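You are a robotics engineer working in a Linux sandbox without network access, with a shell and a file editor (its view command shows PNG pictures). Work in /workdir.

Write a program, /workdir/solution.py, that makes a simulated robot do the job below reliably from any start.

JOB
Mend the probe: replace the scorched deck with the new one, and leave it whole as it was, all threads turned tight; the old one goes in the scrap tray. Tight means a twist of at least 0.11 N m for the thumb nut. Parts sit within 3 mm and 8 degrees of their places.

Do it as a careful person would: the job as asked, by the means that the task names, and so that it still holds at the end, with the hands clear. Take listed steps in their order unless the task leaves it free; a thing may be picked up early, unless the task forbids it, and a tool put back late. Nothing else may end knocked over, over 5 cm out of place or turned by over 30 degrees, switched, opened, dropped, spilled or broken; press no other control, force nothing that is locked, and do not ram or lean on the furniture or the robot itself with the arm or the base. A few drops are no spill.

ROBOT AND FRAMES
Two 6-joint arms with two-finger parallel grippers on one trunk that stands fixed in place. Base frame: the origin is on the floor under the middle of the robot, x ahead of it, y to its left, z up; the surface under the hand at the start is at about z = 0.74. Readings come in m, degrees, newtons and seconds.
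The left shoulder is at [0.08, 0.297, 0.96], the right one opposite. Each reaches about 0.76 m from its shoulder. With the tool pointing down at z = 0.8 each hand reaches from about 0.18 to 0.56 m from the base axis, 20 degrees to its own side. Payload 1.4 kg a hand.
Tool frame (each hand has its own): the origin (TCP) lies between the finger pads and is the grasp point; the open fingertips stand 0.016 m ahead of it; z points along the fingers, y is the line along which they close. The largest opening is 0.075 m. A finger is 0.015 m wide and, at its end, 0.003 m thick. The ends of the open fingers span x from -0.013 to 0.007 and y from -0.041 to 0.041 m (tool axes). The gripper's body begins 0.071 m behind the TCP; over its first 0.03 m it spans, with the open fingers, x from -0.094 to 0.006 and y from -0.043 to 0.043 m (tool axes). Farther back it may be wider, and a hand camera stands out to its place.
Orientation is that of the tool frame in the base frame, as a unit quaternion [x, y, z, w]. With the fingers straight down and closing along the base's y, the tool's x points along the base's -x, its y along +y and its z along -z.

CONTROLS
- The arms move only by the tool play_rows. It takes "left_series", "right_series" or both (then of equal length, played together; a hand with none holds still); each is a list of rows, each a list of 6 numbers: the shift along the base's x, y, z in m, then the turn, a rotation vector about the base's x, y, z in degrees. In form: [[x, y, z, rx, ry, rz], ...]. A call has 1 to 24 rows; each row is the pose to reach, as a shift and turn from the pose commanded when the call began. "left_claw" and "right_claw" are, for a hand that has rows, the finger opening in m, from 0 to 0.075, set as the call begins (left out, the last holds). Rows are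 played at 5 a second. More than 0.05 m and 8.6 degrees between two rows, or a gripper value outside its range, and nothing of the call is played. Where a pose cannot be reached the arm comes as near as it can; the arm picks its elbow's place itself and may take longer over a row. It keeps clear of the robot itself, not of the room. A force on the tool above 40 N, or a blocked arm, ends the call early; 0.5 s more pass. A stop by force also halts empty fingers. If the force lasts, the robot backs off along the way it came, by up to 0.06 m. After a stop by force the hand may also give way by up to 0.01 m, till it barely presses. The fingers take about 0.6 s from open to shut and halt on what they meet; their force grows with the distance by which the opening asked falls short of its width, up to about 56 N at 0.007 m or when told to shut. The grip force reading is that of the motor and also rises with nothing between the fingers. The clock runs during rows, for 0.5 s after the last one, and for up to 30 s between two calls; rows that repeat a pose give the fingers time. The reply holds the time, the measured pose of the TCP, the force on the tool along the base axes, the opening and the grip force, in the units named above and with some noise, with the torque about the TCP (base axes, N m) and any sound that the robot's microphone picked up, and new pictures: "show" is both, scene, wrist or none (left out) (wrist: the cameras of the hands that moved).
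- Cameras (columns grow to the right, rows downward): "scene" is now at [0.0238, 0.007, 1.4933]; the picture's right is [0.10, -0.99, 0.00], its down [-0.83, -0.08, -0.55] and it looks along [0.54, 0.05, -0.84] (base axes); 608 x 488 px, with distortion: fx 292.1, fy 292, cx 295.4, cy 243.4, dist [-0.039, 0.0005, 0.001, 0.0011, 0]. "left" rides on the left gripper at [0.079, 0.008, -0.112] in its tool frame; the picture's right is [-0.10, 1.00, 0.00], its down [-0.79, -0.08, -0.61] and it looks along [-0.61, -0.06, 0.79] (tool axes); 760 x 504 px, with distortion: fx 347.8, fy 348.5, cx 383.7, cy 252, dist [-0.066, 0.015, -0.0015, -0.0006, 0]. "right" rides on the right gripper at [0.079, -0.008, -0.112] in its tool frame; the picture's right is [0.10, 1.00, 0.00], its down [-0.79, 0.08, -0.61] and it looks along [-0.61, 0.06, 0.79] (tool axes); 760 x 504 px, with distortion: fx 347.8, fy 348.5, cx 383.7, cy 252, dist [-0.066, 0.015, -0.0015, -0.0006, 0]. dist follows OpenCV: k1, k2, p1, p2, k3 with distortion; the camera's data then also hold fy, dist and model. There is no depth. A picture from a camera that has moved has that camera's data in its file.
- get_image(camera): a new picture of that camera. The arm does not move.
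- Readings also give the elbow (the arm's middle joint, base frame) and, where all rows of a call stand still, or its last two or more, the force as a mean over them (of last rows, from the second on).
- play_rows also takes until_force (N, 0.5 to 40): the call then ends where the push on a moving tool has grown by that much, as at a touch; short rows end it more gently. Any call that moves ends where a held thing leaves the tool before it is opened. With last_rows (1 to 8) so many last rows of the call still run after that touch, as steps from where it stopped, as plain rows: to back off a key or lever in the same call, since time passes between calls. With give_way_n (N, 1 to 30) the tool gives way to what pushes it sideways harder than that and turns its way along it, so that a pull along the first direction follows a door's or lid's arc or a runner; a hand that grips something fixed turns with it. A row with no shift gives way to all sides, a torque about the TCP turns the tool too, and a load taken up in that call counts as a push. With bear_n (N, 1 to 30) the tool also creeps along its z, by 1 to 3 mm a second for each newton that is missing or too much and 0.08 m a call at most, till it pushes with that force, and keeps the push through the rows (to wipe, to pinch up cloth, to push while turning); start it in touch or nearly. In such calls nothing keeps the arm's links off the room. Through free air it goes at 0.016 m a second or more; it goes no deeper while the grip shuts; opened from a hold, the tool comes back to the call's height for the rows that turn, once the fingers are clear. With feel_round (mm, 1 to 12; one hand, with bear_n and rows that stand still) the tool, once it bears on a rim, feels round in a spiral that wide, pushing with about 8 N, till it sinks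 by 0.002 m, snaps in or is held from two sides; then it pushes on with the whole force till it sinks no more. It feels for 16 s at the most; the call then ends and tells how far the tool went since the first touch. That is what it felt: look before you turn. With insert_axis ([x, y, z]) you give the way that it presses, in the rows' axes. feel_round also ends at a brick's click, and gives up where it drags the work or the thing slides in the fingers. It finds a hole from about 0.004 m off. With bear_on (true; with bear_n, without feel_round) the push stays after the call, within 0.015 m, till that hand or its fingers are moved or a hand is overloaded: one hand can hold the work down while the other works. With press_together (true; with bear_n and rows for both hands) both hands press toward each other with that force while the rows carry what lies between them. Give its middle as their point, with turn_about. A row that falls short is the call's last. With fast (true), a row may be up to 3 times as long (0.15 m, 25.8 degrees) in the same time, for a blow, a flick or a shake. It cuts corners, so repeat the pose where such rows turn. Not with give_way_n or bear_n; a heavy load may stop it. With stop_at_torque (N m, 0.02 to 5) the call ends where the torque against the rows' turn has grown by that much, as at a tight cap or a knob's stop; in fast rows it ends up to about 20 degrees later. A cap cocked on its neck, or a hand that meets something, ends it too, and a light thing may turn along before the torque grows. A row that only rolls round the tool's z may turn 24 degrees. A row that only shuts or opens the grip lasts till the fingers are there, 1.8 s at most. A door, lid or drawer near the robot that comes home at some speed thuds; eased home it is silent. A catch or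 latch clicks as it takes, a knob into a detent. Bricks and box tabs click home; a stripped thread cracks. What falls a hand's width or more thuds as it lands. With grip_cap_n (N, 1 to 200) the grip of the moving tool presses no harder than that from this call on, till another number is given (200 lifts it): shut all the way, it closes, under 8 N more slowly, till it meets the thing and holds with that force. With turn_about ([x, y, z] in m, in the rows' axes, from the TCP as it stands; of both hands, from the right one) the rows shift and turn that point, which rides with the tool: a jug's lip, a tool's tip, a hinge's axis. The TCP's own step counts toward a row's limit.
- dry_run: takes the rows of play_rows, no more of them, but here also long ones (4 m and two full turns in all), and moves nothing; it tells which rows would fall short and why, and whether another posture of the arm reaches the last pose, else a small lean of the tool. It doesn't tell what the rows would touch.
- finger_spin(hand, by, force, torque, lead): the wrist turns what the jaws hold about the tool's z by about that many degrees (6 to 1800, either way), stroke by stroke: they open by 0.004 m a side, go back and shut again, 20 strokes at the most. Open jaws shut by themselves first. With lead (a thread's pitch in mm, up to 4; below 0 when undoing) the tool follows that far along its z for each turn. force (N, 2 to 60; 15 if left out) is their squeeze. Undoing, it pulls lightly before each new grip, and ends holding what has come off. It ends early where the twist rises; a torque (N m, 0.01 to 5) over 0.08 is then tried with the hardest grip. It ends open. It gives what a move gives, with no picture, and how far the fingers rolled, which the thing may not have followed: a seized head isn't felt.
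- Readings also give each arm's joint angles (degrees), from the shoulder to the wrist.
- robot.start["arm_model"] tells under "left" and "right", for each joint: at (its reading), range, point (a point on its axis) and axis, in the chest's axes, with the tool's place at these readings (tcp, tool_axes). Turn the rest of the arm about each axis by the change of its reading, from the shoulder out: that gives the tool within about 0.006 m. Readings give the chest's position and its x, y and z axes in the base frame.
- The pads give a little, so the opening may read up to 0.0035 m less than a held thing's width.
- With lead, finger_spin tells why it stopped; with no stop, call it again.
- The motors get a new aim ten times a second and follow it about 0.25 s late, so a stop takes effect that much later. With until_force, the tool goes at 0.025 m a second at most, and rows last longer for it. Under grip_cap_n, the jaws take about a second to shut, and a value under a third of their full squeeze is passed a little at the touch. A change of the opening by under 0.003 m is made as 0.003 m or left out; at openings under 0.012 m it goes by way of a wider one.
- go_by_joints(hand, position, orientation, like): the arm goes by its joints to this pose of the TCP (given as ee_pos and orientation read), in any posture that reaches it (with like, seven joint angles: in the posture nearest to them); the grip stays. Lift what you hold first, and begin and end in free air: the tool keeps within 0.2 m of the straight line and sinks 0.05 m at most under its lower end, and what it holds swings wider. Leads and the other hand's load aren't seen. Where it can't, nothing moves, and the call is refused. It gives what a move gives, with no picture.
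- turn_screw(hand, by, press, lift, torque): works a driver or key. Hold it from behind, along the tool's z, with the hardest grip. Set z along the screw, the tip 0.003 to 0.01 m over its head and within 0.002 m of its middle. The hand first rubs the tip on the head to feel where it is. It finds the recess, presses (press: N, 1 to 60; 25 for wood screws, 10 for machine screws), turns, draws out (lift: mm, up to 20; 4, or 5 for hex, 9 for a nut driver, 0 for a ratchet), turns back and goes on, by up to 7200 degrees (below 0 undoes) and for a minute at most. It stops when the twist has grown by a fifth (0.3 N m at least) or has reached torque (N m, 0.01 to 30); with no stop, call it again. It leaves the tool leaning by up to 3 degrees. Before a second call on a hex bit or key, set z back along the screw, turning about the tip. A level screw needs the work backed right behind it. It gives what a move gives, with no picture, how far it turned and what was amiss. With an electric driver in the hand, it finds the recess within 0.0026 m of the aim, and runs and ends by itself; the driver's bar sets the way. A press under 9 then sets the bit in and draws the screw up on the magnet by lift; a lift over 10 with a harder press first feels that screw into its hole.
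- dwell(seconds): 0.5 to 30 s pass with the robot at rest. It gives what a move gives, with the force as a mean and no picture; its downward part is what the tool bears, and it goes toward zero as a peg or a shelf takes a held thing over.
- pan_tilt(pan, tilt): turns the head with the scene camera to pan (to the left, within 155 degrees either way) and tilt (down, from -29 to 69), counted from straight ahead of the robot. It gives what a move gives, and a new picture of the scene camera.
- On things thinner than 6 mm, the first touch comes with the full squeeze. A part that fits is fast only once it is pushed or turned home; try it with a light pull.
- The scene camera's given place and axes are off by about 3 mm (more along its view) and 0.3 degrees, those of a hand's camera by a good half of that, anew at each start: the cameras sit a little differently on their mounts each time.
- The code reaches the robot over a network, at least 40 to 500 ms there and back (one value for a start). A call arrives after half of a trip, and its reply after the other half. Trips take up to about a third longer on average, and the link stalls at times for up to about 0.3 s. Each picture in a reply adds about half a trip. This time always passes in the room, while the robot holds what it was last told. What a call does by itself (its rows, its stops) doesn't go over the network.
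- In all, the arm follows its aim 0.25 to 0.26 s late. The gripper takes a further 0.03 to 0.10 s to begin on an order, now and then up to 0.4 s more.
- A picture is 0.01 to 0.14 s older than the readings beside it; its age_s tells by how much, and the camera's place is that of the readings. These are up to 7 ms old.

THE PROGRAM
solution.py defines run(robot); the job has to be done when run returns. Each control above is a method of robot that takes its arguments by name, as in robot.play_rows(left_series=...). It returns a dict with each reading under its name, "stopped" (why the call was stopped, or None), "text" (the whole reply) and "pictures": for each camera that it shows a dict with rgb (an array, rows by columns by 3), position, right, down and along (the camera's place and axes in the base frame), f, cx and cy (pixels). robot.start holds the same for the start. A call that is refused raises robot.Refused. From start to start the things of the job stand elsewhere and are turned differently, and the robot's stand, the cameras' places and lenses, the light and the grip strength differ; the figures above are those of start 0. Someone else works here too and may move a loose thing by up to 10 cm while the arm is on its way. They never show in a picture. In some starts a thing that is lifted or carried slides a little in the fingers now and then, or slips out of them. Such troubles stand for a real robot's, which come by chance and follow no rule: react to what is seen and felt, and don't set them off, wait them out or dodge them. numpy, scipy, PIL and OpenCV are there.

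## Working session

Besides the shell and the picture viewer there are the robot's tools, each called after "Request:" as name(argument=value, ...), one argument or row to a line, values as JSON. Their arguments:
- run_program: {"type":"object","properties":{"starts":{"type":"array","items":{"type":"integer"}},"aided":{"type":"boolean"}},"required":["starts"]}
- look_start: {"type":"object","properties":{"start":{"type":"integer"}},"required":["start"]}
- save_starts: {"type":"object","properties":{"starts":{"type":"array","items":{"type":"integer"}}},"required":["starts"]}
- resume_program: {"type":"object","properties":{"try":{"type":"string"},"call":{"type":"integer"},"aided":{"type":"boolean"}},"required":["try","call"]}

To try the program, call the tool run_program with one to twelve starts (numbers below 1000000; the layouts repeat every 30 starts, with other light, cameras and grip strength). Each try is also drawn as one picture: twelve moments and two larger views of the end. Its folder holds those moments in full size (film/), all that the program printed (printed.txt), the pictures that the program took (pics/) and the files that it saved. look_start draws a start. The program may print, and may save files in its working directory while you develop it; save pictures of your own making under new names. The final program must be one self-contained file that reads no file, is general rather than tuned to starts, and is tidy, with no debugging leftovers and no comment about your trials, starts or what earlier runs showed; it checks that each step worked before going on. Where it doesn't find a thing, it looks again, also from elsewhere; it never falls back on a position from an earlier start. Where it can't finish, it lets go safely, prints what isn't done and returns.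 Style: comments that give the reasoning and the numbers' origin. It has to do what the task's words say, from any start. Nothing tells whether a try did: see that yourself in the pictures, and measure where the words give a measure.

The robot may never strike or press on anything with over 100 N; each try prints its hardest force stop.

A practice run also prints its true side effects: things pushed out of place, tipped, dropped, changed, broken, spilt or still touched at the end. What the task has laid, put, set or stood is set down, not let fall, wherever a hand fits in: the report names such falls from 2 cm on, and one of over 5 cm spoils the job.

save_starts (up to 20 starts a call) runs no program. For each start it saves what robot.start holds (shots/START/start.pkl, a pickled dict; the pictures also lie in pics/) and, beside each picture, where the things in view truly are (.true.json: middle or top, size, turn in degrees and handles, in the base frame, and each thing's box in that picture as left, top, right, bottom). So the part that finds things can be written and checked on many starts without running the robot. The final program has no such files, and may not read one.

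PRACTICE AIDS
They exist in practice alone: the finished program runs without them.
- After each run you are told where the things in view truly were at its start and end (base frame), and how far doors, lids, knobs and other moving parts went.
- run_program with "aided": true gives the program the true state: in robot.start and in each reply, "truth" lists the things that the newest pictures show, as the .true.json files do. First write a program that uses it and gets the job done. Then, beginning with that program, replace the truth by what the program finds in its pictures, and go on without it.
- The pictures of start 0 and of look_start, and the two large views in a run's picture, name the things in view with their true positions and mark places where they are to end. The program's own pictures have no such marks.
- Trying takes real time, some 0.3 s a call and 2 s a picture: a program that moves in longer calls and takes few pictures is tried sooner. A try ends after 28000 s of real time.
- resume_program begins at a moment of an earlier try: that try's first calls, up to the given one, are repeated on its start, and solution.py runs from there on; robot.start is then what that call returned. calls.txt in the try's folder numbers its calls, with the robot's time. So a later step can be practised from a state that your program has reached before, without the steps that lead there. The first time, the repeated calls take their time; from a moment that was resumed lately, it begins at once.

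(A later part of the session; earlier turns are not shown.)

Request:
run_program(
  starts=[2051,2052,2053,2055,2056,2057,2058,2059,2060,2061],
)

```text
start 2051: the program ran to its end; ended at 957 s after 447 calls; force stops 0; side effects: none; picture: runs/064_start2051/film.png
truly, at the start (base frame, m): probe base middle [0.498, 0.262, 0.802], turned -56.0 degrees; new deck middle [0.396, 0.298, 0.749], turned 33.0 degrees; camera deck middle [0.498, 0.262, 0.797], turned -56.0 degrees; compass deck middle [0.498, 0.262, 0.815], turned -56.0 degrees; radio deck middle [0.498, 0.262, 0.833], turned -56.0 degrees; probe shell middle [0.498, 0.262, 0.806], turned -56.0 degrees; probe lid middle [0.498, 0.262, 0.847], turned -56.0 degrees; thumb nut middle [0.498, 0.262, 0.859], turned -56.0 degrees; scorched deck middle [0.498, 0.262, 0.779], turned -56.0 degrees; scrap tray top [0.55, 0.06, 0.744], turned -90.0 degrees; scrap tray middle [0.55, 0.06, 0.752], turned -90.0 degrees; main spar middle [0.54, 0.547, 0.759], turned 0.0 degrees; rear spar middle [0.54, 0.583, 0.758], turned 0.0 degrees
truly, at the end (base frame, m): probe base middle [0.503, 0.264, 0.802], turned -54.0 degrees; new deck middle [0.503, 0.264, 0.779], turned -55.0 degrees; camera deck middle [0.503, 0.264, 0.797], turned -54.0 degrees; compass deck middle [0.503, 0.264, 0.815], turned -55.0 degrees; radio deck middle [0.503, 0.264, 0.833], turned -55.0 degrees; probe shell middle [0.503, 0.263, 0.806], turned -55.0 degrees; probe lid middle [0.504, 0.264, 0.847], turned -54.0 degrees; thumb nut middle [0.503, 0.264, 0.859], turned -66.0 degrees; scorched deck middle [0.544, 0.059, 0.753], turned -45.0 degrees; scrap tray top [0.55, 0.061, 0.744], turned -90.0 degrees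; main spar middle [0.54, 0.547, 0.759], turned 0.0 degrees; servo rib middle [0.468, 0.644, 0.761], turned -90.0 degrees; rear spar middle [0.54, 0.583, 0.758], turned 0.0 degrees; wing rib middle [0.467, 0.697, 0.76], turned -90.0 degrees; spar rest middle [0.54, 0.565, 0.747], turned 0.0 degrees; rib holder middle [0.472, 0.705, 0.748], turned -90.0 degrees
The nut has taken a twist of 0.22 N m.
Done: the new deck is in, the nut is tight and the scorched deck is in the tray.

start 2052: the program ran to its end; ended at 939 s after 406 calls; force stops 0; side effects: none; picture: runs/064_start2052/film.png
truly, at the start (base frame, m): probe base middle [0.541, 0.291, 0.802], turned -44.0 degrees; new deck middle [0.361, 0.133, 0.749], turned -140.0 degrees; camera deck middle [0.541, 0.291, 0.797], turned -44.0 degrees; compass deck middle [0.541, 0.291, 0.815], turned -44.0 degrees; radio deck middle [0.541, 0.291, 0.833], turned -44.0 degrees; probe shell middle [0.541, 0.291, 0.806], turned -44.0 degrees; probe lid middle [0.541, 0.291, 0.847], turned -44.0 degrees; thumb nut middle [0.541, 0.291, 0.859], turned -44.0 degrees; scorched deck middle [0.541, 0.291, 0.779], turned -44.0 degrees; scrap tray top [0.544, 0.084, 0.744], turned 51.0 degrees; scrap tray middle [0.544, 0.084, 0.752], turned 51.0 degrees
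truly, at the end (base frame, m): probe base middle [0.549, 0.303, 0.802], turned -44.0 degrees; new deck middle [0.549, 0.304, 0.779], turned -45.0 degrees; camera deck middle [0.549, 0.304, 0.797], turned -45.0 degrees; compass deck middle [0.549, 0.304, 0.815], turned -45.0 degrees; radio deck middle [0.549, 0.303, 0.833], turned -45.0 degrees; probe shell middle [0.549, 0.303, 0.806], turned -44.0 degrees; probe lid middle [0.549, 0.303, 0.847], turned -44.0 degrees; thumb nut middle [0.549, 0.303, 0.859], turned -66.0 degrees; scorched deck middle [0.543, 0.085, 0.753], turned -64.0 degrees; scrap tray top [0.544, 0.084, 0.744], turned 51.0 degrees; servo rib middle [0.518, 0.644, 0.761], turned -90.0 degrees; main spar middle [0.59, 0.547, 0.759], turned 0.0 degrees; rear spar middle [0.59, 0.583, 0.758], turned 0.0 degrees; wing rib middle [0.517, 0.697, 0.76], turned -90.0 degrees; spar rest middle [0.59, 0.565, 0.747], turned 0.0 degrees; rib holder middle [0.522, 0.705, 0.748], turned -90.0 degrees
The nut has taken a twist of 0.23 N m.
Done: the new deck is in, the nut is tight and the scorched deck is in the tray.

start 2053: the program ran to its end; ended at 862 s after 436 calls; force stops 0; side effects: none; picture: runs/064_start2053/film.png
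truly, at the start (base frame, m): probe base middle [0.487, 0.176, 0.802], turned -64.0 degrees; new deck middle [0.422, -0.019, 0.749], turned -158.0 degrees; camera deck middle [0.487, 0.176, 0.797], turned -64.0 degrees; compass deck middle [0.487, 0.176, 0.815], turned -64.0 degrees; radio deck middle [0.487, 0.176, 0.833], turned -64.0 degrees; probe shell middle [0.487, 0.176, 0.806], turned -64.0 degrees; probe lid middle [0.487, 0.176, 0.847], turned -64.0 degrees; thumb nut middle [0.487, 0.176, 0.859], turned -64.0 degrees; scorched deck middle [0.487, 0.176, 0.779], turned -64.0 degrees; scrap tray top [0.55, -0.14, 0.744], turned -90.0 degrees; main spar middle [0.54, 0.347, 0.759], turned 0.0 degrees; rear spar middle [0.54, 0.383, 0.758], turned 0.0 degrees; servo rib middle [0.468, 0.444, 0.761], turned -90.0 degrees; spar rest middle [0.54, 0.365, 0.747], turned 0.0 degrees; wing rib middle [0.467, 0.497, 0.76], turned -90.0 degrees; rib holder middle [0.472, 0.505, 0.748], turned -90.0 degrees
truly, at the end (base frame, m): probe base middle [0.489, 0.174, 0.802], turned -65.0 degrees; new deck middle [0.488, 0.174, 0.779], turned -66.0 degrees; camera deck middle [0.488, 0.174, 0.797], turned -66.0 degrees; compass deck middle [0.488, 0.174, 0.815], turned -66.0 degrees; radio deck middle [0.488, 0.174, 0.833], turned -66.0 degrees; probe shell middle [0.488, 0.174, 0.806], turned -66.0 degrees; probe lid middle [0.488, 0.173, 0.847], turned -66.0 degrees; thumb nut middle [0.489, 0.174, 0.859], turned -161.0 degrees; scorched deck middle [0.548, -0.142, 0.753], turned -168.0 degrees; scrap tray top [0.55, -0.14, 0.744], turned -90.0 degrees; wing rib middle [0.467, 0.497, 0.76], turned -90.0 degrees; servo rib middle [0.468, 0.444, 0.761], turned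 -90.0 degrees; wing rib middle [0.472, 0.534, 0.762], turned -90.0 degrees; wing rib middle [0.464, 0.571, 0.759], turned -90.0 degrees; rib holder middle [0.472, 0.505, 0.748], turned -90.0 degrees; rear spar middle [0.54, 0.383, 0.758], turned 0.0 degrees
The nut has taken a twist of 0.22 N m.
Done: the new deck is in, the nut is tight and the scorched deck is in the tray.

start 2055: the program ran to its end; ended at 877 s after 409 calls; force stops 0; side effects: none; picture: runs/064_start2055/film.png
truly, at the start (base frame, m): probe base middle [0.528, 0.197, 0.802], turned -122.0 degrees; new deck middle [0.656, 0.177, 0.749], turned -179.0 degrees; camera deck middle [0.528, 0.197, 0.797], turned -122.0 degrees; compass deck middle [0.528, 0.197, 0.815], turned -122.0 degrees; radio deck middle [0.528, 0.197, 0.833], turned -122.0 degrees; probe shell middle [0.528, 0.197, 0.806], turned -122.0 degrees; probe lid middle [0.528, 0.197, 0.847], turned -122.0 degrees; thumb nut middle [0.528, 0.197, 0.859], turned -122.0 degrees; scorched deck middle [0.528, 0.197, 0.779], turned -122.0 degrees; scrap tray top [0.607, -0.002, 0.744], turned 81.0 degrees; scrap tray middle [0.607, -0.002, 0.752], turned 81.0 degrees
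truly, at the end (base frame, m): probe base middle [0.531, 0.192, 0.802], turned -122.0 degrees; new deck middle [0.532, 0.192, 0.779], turned -122.0 degrees; camera deck middle [0.531, 0.192, 0.797], turned -122.0 degrees; compass deck middle [0.531, 0.192, 0.815], turned -122.0 degrees; radio deck middle [0.531, 0.192, 0.833], turned -122.0 degrees; probe shell middle [0.531, 0.192, 0.806], turned -122.0 degrees; probe lid middle [0.531, 0.191, 0.847], turned -123.0 degrees; thumb nut middle [0.531, 0.192, 0.859], turned -115.0 degrees; scorched deck middle [0.606, -0.002, 0.753], turned -112.0 degrees; scrap tray top [0.607, -0.002, 0.744], turned 81.0 degrees; servo rib middle [0.618, 0.544, 0.761], turned -90.0 degrees; wing rib middle [0.617, 0.597, 0.76], turned -90.0 degrees
The nut has taken a twist of 0.20 N m.
Done: the new deck is in, the nut is tight and the scorched deck is in the tray.

start 2056: the program ran to its end; ended at 778 s after 429 calls; force stops 0; side effects: none; picture: runs/064_start2056/film.png
truly, at the start (base frame, m): probe base middle [0.46, -0.071, 0.802], turned -155.0 degrees; new deck middle [0.28, -0.263, 0.749], turned -89.0 degrees; camera deck middle [0.46, -0.071, 0.797], turned -155.0 degrees; compass deck middle [0.46, -0.071, 0.815], turned -156.0 degrees; radio deck middle [0.46, -0.071, 0.833], turned -155.0 degrees; probe shell middle [0.46, -0.071, 0.806], turned -155.0 degrees; probe lid middle [0.46, -0.071, 0.847], turned -155.0 degrees; thumb nut middle [0.46, -0.071, 0.859], turned -155.0 degrees; scorched deck middle [0.46, -0.071, 0.779], turned -155.0 degrees; scrap tray top [0.457, -0.293, 0.744], turned -134.0 degrees; scrap tray middle [0.457, -0.293, 0.752], turned -134.0 degrees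; leaflet middle [0.662, -0.433, 0.873], turned -138.0 degrees
truly, at the end (base frame, m): probe base middle [0.46, -0.072, 0.802], turned -157.0 degrees; new deck middle [0.459, -0.072, 0.779], turned -156.0 degrees; camera deck middle [0.459, -0.072, 0.797], turned -157.0 degrees; compass deck middle [0.459, -0.072, 0.815], turned -158.0 degrees; radio deck middle [0.459, -0.072, 0.833], turned -158.0 degrees; probe shell middle [0.46, -0.071, 0.806], turned -160.0 degrees; probe lid middle [0.46, -0.072, 0.847], turned -155.0 degrees; thumb nut middle [0.46, -0.072, 0.859], turned -177.0 degrees; scorched deck middle [0.444, -0.283, 0.753], turned 128.0 degrees; scrap tray top [0.457, -0.293, 0.744], turned -134.0 degrees; scrap tray middle [0.457, -0.293, 0.752], turned -134.0 degrees; leaflet middle [0.662, -0.433, 0.873], turned -138.0 degrees
Trouble: the right arm was stopped: stopped in row 13 (right hand): the held thing left the tool; the commanded pose is now the measured one
Trouble: the right arm was stopped: stopped in row 4 (right hand): the held thing left the tool; the commanded pose is now the measured one
The nut has taken a twist of 0.21 N m.
Done: the new deck is in, the nut is tight and the scorched deck is in the tray.

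start 2057: the program ran to its end; ended at 879 s after 430 calls; force stops 0; side effects: none; picture: runs/064_start2057/film.png
truly, at the start (base frame, m): probe base middle [0.484, 0.072, 0.802], turned -142.0 degrees; new deck middle [0.411, -0.03, 0.749], turned 57.0 degrees; camera deck middle [0.484, 0.072, 0.797], turned -142.0 degrees; compass deck middle [0.484, 0.072, 0.815], turned -142.0 degrees; radio deck middle [0.484, 0.072, 0.833], turned -142.0 degrees; probe shell middle [0.484, 0.072, 0.806], turned -142.0 degrees; probe lid middle [0.484, 0.072, 0.847], turned -142.0 degrees; thumb nut middle [0.484, 0.072, 0.859], turned -142.0 degrees; scorched deck middle [0.484, 0.072, 0.779], turned -142.0 degrees; scrap tray top [0.55, -0.09, 0.744], turned -90.0 degrees; scrap tray middle [0.55, -0.09, 0.752], turned -90.0 degrees; main spar middle [0.54, 0.397, 0.759], turned 0.0 degrees; rear spar middle [0.54, 0.433, 0.758], turned 0.0 degrees; spar rest middle [0.54, 0.415, 0.747], turned 0.0 degrees
truly, at the end (base frame, m): probe base middle [0.488, 0.07, 0.802], turned -142.0 degrees; new deck middle [0.487, 0.07, 0.779], turned -142.0 degrees; camera deck middle [0.487, 0.07, 0.797], turned -144.0 degrees; compass deck middle [0.487, 0.07, 0.815], turned -140.0 degrees; radio deck middle [0.487, 0.07, 0.833], turned -143.0 degrees; probe shell middle [0.488, 0.07, 0.806], turned -142.0 degrees; probe lid middle [0.488, 0.069, 0.847], turned -143.0 degrees; thumb nut middle [0.488, 0.07, 0.859], turned 65.0 degrees; scorched deck middle [0.549, -0.089, 0.753], turned -133.0 degrees; scrap tray top [0.55, -0.088, 0.744], turned -90.0 degrees; servo rib middle [0.468, 0.494, 0.761], turned -90.0 degrees; wing rib middle [0.467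, 0.547, 0.76], turned -90.0 degrees; wing rib middle [0.471, 0.584, 0.762], turned -90.0 degrees; rib holder middle [0.472, 0.555, 0.748], turned -90.0 degrees; wing rib middle [0.463, 0.621, 0.759], turned -90.0 degrees; rear spar middle [0.54, 0.433, 0.758], turned 0.0 degrees
The nut has taken a twist of 0.20 N m.
Done: the new deck is in, the nut is tight and the scorched deck is in the tray.

start 2058: the program ran to its end; ended at 948 s after 442 calls; force stops 0; side effects: none; picture: runs/064_start2058/film.png
truly, at the start (base frame, m): probe base middle [0.502, 0.207, 0.802], turned -169.0 degrees; new deck middle [0.477, -0.035, 0.749], turned 117.0 degrees; camera deck middle [0.502, 0.207, 0.797], turned -169.0 degrees; compass deck middle [0.502, 0.207, 0.815], turned -169.0 degrees; radio deck middle [0.502, 0.207, 0.833], turned -169.0 degrees; probe shell middle [0.502, 0.207, 0.806], turned -169.0 degrees; probe lid middle [0.502, 0.207, 0.847], turned -169.0 degrees; thumb nut middle [0.502, 0.207, 0.859], turned -169.0 degrees; scorched deck middle [0.502, 0.207, 0.779], turned -169.0 degrees; scrap tray top [0.643, 0.065, 0.744], turned 109.0 degrees; main spar middle [0.64, 0.397, 0.759], turned 0.0 degrees; servo rib middle [0.568, 0.494, 0.761], turned -90.0 degrees
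truly, at the end (base frame, m): probe base middle [0.502, 0.206, 0.802], turned -169.0 degrees; new deck middle [0.501, 0.206, 0.779], turned -169.0 degrees; camera deck middle [0.502, 0.206, 0.797], turned -169.0 degrees; compass deck middle [0.502, 0.206, 0.815], turned -170.0 degrees; radio deck middle [0.501, 0.206, 0.833], turned -169.0 degrees; probe shell middle [0.502, 0.206, 0.806], turned -168.0 degrees; probe lid middle [0.502, 0.206, 0.847], turned -170.0 degrees; thumb nut middle [0.502, 0.206, 0.859], turned 92.0 degrees; scorched deck middle [0.647, 0.068, 0.753], turned 155.0 degrees; scrap tray top [0.643, 0.065, 0.744], turned 109.0 degrees; servo rib middle [0.568, 0.494, 0.761], turned -90.0 degrees; wing rib middle [0.567, 0.547, 0.76], turned -90.0 degrees; wing rib middle [0.572, 0.584, 0.762], turned -90.0 degrees; wing rib middle [0.564, 0.621, 0.759], turned -90.0 degrees; rib holder middle [0.572, 0.555, 0.748], turned -90.0 degrees; rear spar middle [0.64, 0.433, 0.758], turned 0.0 degrees
Trouble: the shell is not where it was
The nut has taken a twist of 0.21 N m.
Done: the new deck is in, the nut is tight and the scorched deck is in the tray.

start 2059: the program ran to its end; ended at 780 s after 420 calls; force stops 0; side effects: none; picture: runs/064_start2059/film.png
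truly, at the start (base frame, m): probe base middle [0.35, 0.154, 0.802], turned -58.0 degrees; new deck middle [0.463, 0.188, 0.749], turned -26.0 degrees; camera deck middle [0.35, 0.154, 0.797], turned -58.0 degrees; compass deck middle [0.35, 0.154, 0.815], turned -58.0 degrees; radio deck middle [0.35, 0.154, 0.833], turned -58.0 degrees; probe shell middle [0.35, 0.154, 0.806], turned -58.0 degrees; probe lid middle [0.35, 0.154, 0.847], turned -58.0 degrees; thumb nut middle [0.35, 0.154, 0.859], turned -58.0 degrees; scorched deck middle [0.35, 0.154, 0.779], turned -58.0 degrees; scrap tray top [0.621, 0.044, 0.744], turned 146.0 degrees; scrap tray middle [0.621, 0.044, 0.752], turned 146.0 degrees
truly, at the end (base frame, m): probe base middle [0.346, 0.151, 0.802], turned -57.0 degrees; new deck middle [0.346, 0.151, 0.779], turned -57.0 degrees; camera deck middle [0.346, 0.151, 0.797], turned -58.0 degrees; compass deck middle [0.345, 0.151, 0.815], turned -58.0 degrees; radio deck middle [0.345, 0.151, 0.833], turned -58.0 degrees; probe shell middle [0.345, 0.151, 0.806], turned -58.0 degrees; probe lid middle [0.346, 0.151, 0.847], turned -56.0 degrees; thumb nut middle [0.346, 0.151, 0.859], turned 8.0 degrees; scorched deck middle [0.623, 0.05, 0.753], turned 7.0 degrees; scrap tray top [0.621, 0.044, 0.744], turned 146.0 degrees; servo rib middle [0.568, 0.594, 0.761], turned -90.0 degrees; wing rib middle [0.567, 0.647, 0.76], turned -90.0 degrees; rear spar middle [0.64, 0.533, 0.758], turned 0.0 degrees; main spar middle [0.64, 0.497, 0.759], turned 0.0 degrees; wing rib middle [0.572, 0.684, 0.762], turned -90.0 degrees; rib holder middle [0.572, 0.655, 0.748], turned -90.0 degrees
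The nut has taken a twist of 0.21 N m.
Done: the new deck is in, the nut is tight and the scorched deck is in the tray.

start 2060: the program ran to its end; ended at 904 s after 442 calls; force stops 0; side effects: none; picture: runs/064_start2060/film.png
truly, at the start (base frame, m): probe base middle [0.5, 0.32, 0.802], turned -167.0 degrees; new deck middle [0.39, -0.022, 0.749], turned 34.0 degrees; camera deck middle [0.5, 0.32, 0.797], turned -167.0 degrees; compass deck middle [0.5, 0.32, 0.815], turned -167.0 degrees; radio deck middle [0.5, 0.32, 0.833], turned -167.0 degrees; probe shell middle [0.5, 0.32, 0.806], turned -167.0 degrees; probe lid middle [0.5, 0.32, 0.847], turned -167.0 degrees; thumb nut middle [0.5, 0.32, 0.859], turned -167.0 degrees; scorched deck middle [0.5, 0.32, 0.779], turned -167.0 degrees; scrap tray top [0.55, 0.01, 0.744], turned -90.0 degrees; scrap tray middle [0.55, 0.01, 0.752], turned -90.0 degrees; servo rib middle [0.468, 0.594, 0.761], turned -90.0 degrees; wing rib middle [0.467, 0.647, 0.76], turned -90.0 degrees; wing rib middle [0.471, 0.684, 0.762], turned -90.0 degrees; rib holder middle [0.472, 0.655, 0.748], turned -90.0 degrees; wing rib middle [0.463, 0.721, 0.759], turned -90.0 degrees
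truly, at the end (base frame, m): probe base middle [0.498, 0.322, 0.802], turned -167.0 degrees; new deck middle [0.497, 0.322, 0.779], turned -167.0 degrees; camera deck middle [0.497, 0.322, 0.797], turned -167.0 degrees; compass deck middle [0.497, 0.322, 0.815], turned -167.0 degrees; radio deck middle [0.497, 0.322, 0.833], turned -167.0 degrees; probe shell middle [0.498, 0.321, 0.806], turned -167.0 degrees; probe lid middle [0.498, 0.322, 0.847], turned -167.0 degrees; thumb nut middle [0.498, 0.322, 0.859], turned -169.0 degrees; scorched deck middle [0.547, 0.011, 0.753], turned -178.0 degrees; scrap tray top [0.55, 0.009, 0.744], turned -90.0 degrees; servo rib middle [0.468, 0.594, 0.761], turned -90.0 degrees; rear spar middle [0.54, 0.533, 0.758], turned 0.0 degrees; wing rib middle [0.467, 0.647, 0.76], turned -90.0 degrees; main spar middle [0.54, 0.497, 0.759], turned 0.0 degrees; wing rib middle [0.471, 0.684, 0.762], turned -90.0 degrees; rib holder middle [0.472, 0.655, 0.748], turned -90.0 degrees
The nut has taken a twist of 0.20 N m.
Done: the new deck is in, the nut is tight and the scorched deck is in the tray.

start 2061: the program ran to its end; ended at 874 s after 442 calls; force stops 0; side effects: none; picture: runs/064_start2061/film.png
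truly, at the start (base frame, m): probe base middle [0.481, 0.22, 0.802], turned -109.0 degrees; new deck middle [0.378, 0.015, 0.749], turned -132.0 degrees; camera deck middle [0.481, 0.22, 0.797], turned -109.0 degrees; compass deck middle [0.481, 0.22, 0.815], turned -109.0 degrees; radio deck middle [0.481, 0.22, 0.833], turned -109.0 degrees; probe shell middle [0.481, 0.22, 0.806], turned -109.0 degrees; probe lid middle [0.481, 0.22, 0.847], turned -109.0 degrees; thumb nut middle [0.481, 0.22, 0.859], turned -109.0 degrees; scorched deck middle [0.481, 0.22, 0.779], turned -109.0 degrees; scrap tray top [0.521, 0.04, 0.744], turned 63.0 degrees; scrap tray middle [0.521, 0.04, 0.752], turned 63.0 degrees; main spar middle [0.54, 0.397, 0.759], turned 0.0 degrees; rear spar middle [0.54, 0.433, 0.758], turned 0.0 degrees; servo rib middle [0.468, 0.494, 0.761], turned -90.0 degrees; spar rest middle [0.54, 0.415, 0.747], turned 0.0 degrees; wing rib middle [0.467, 0.547, 0.76], turned -90.0 degrees
truly, at the end (base frame, m): probe base middle [0.483, 0.21, 0.802], turned -109.0 degrees; new deck middle [0.483, 0.211, 0.779], turned -109.0 degrees; camera deck middle [0.483, 0.211, 0.797], turned -109.0 degrees; compass deck middle [0.483, 0.21, 0.815], turned -108.0 degrees; radio deck middle [0.483, 0.21, 0.833], turned -109.0 degrees; probe shell middle [0.483, 0.211, 0.806], turned -110.0 degrees; probe lid middle [0.484, 0.21, 0.847], turned -110.0 degrees; thumb nut middle [0.483, 0.21, 0.859], turned 75.0 degrees; scorched deck middle [0.514, 0.041, 0.753], turned -109.0 degrees; scrap tray top [0.519, 0.036, 0.744], turned 64.0 degrees; servo rib middle [0.468, 0.494, 0.761], turned -90.0 degrees; wing rib middle [0.467, 0.547, 0.76], turned -90.0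 degrees; wing rib middle [0.472, 0.584, 0.762], turned -90.0 degrees; rib holder middle [0.472, 0.555, 0.748], turned -90.0 degrees; wing rib middle [0.464, 0.621, 0.759], turned -90.0 degrees; rear spar middle [0.54, 0.433, 0.758], turned 0.0 degrees
The nut has taken a twist of 0.23 N m.
Done: the new deck is in, the nut is tight and the scorched deck is in the tray.
```

```bash
cd /workdir && cmp solution.py dev/release_064.py && cmp solution.py runs/064_start2061/solution.py && echo "solution.py is the tried release"; ls -d runs/06*; for s in 2056 2058; do echo == $s; cat runs/064_start$s/printed.txt; grep -n dwell runs/064_start$s/calls.txt; done
```

```text
solution.py is the tried release
runs/060_start3007
runs/061_start3008
runs/062_start3010
runs/062_start3011
runs/062_start3012
runs/062_start3013
runs/062_start3014
runs/062_start3015
runs/063_start3013
runs/064_start2051
runs/064_start2052
runs/064_start2053
runs/064_start2055
runs/064_start2056
runs/064_start2057
runs/064_start2058
runs/064_start2059
runs/064_start2060
runs/064_start2061
== 2056
Trouble: the right arm was stopped: stopped in row 13 (right hand): the held thing left the tool; the commanded pose is now the measured one
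Trouble: the right arm was stopped: stopped in row 4 (right hand): the held thing left the tool; the commanded pose is now the measured one
The nut has taken a twist of 0.21 N m.
Done: the new deck is in, the nut is tight and the scorched deck is in the tray.
74:74 176.2 s dwell
104:104 225.8 s dwell
425:425 770.2 s dwell
== 2058
Trouble: the shell is not where it was
The nut has taken a twist of 0.21 N m.
Done: the new deck is in, the nut is tight and the scorched deck is in the tray.
257:257 563.9 s dwell
441:441 945.2 s dwell
```

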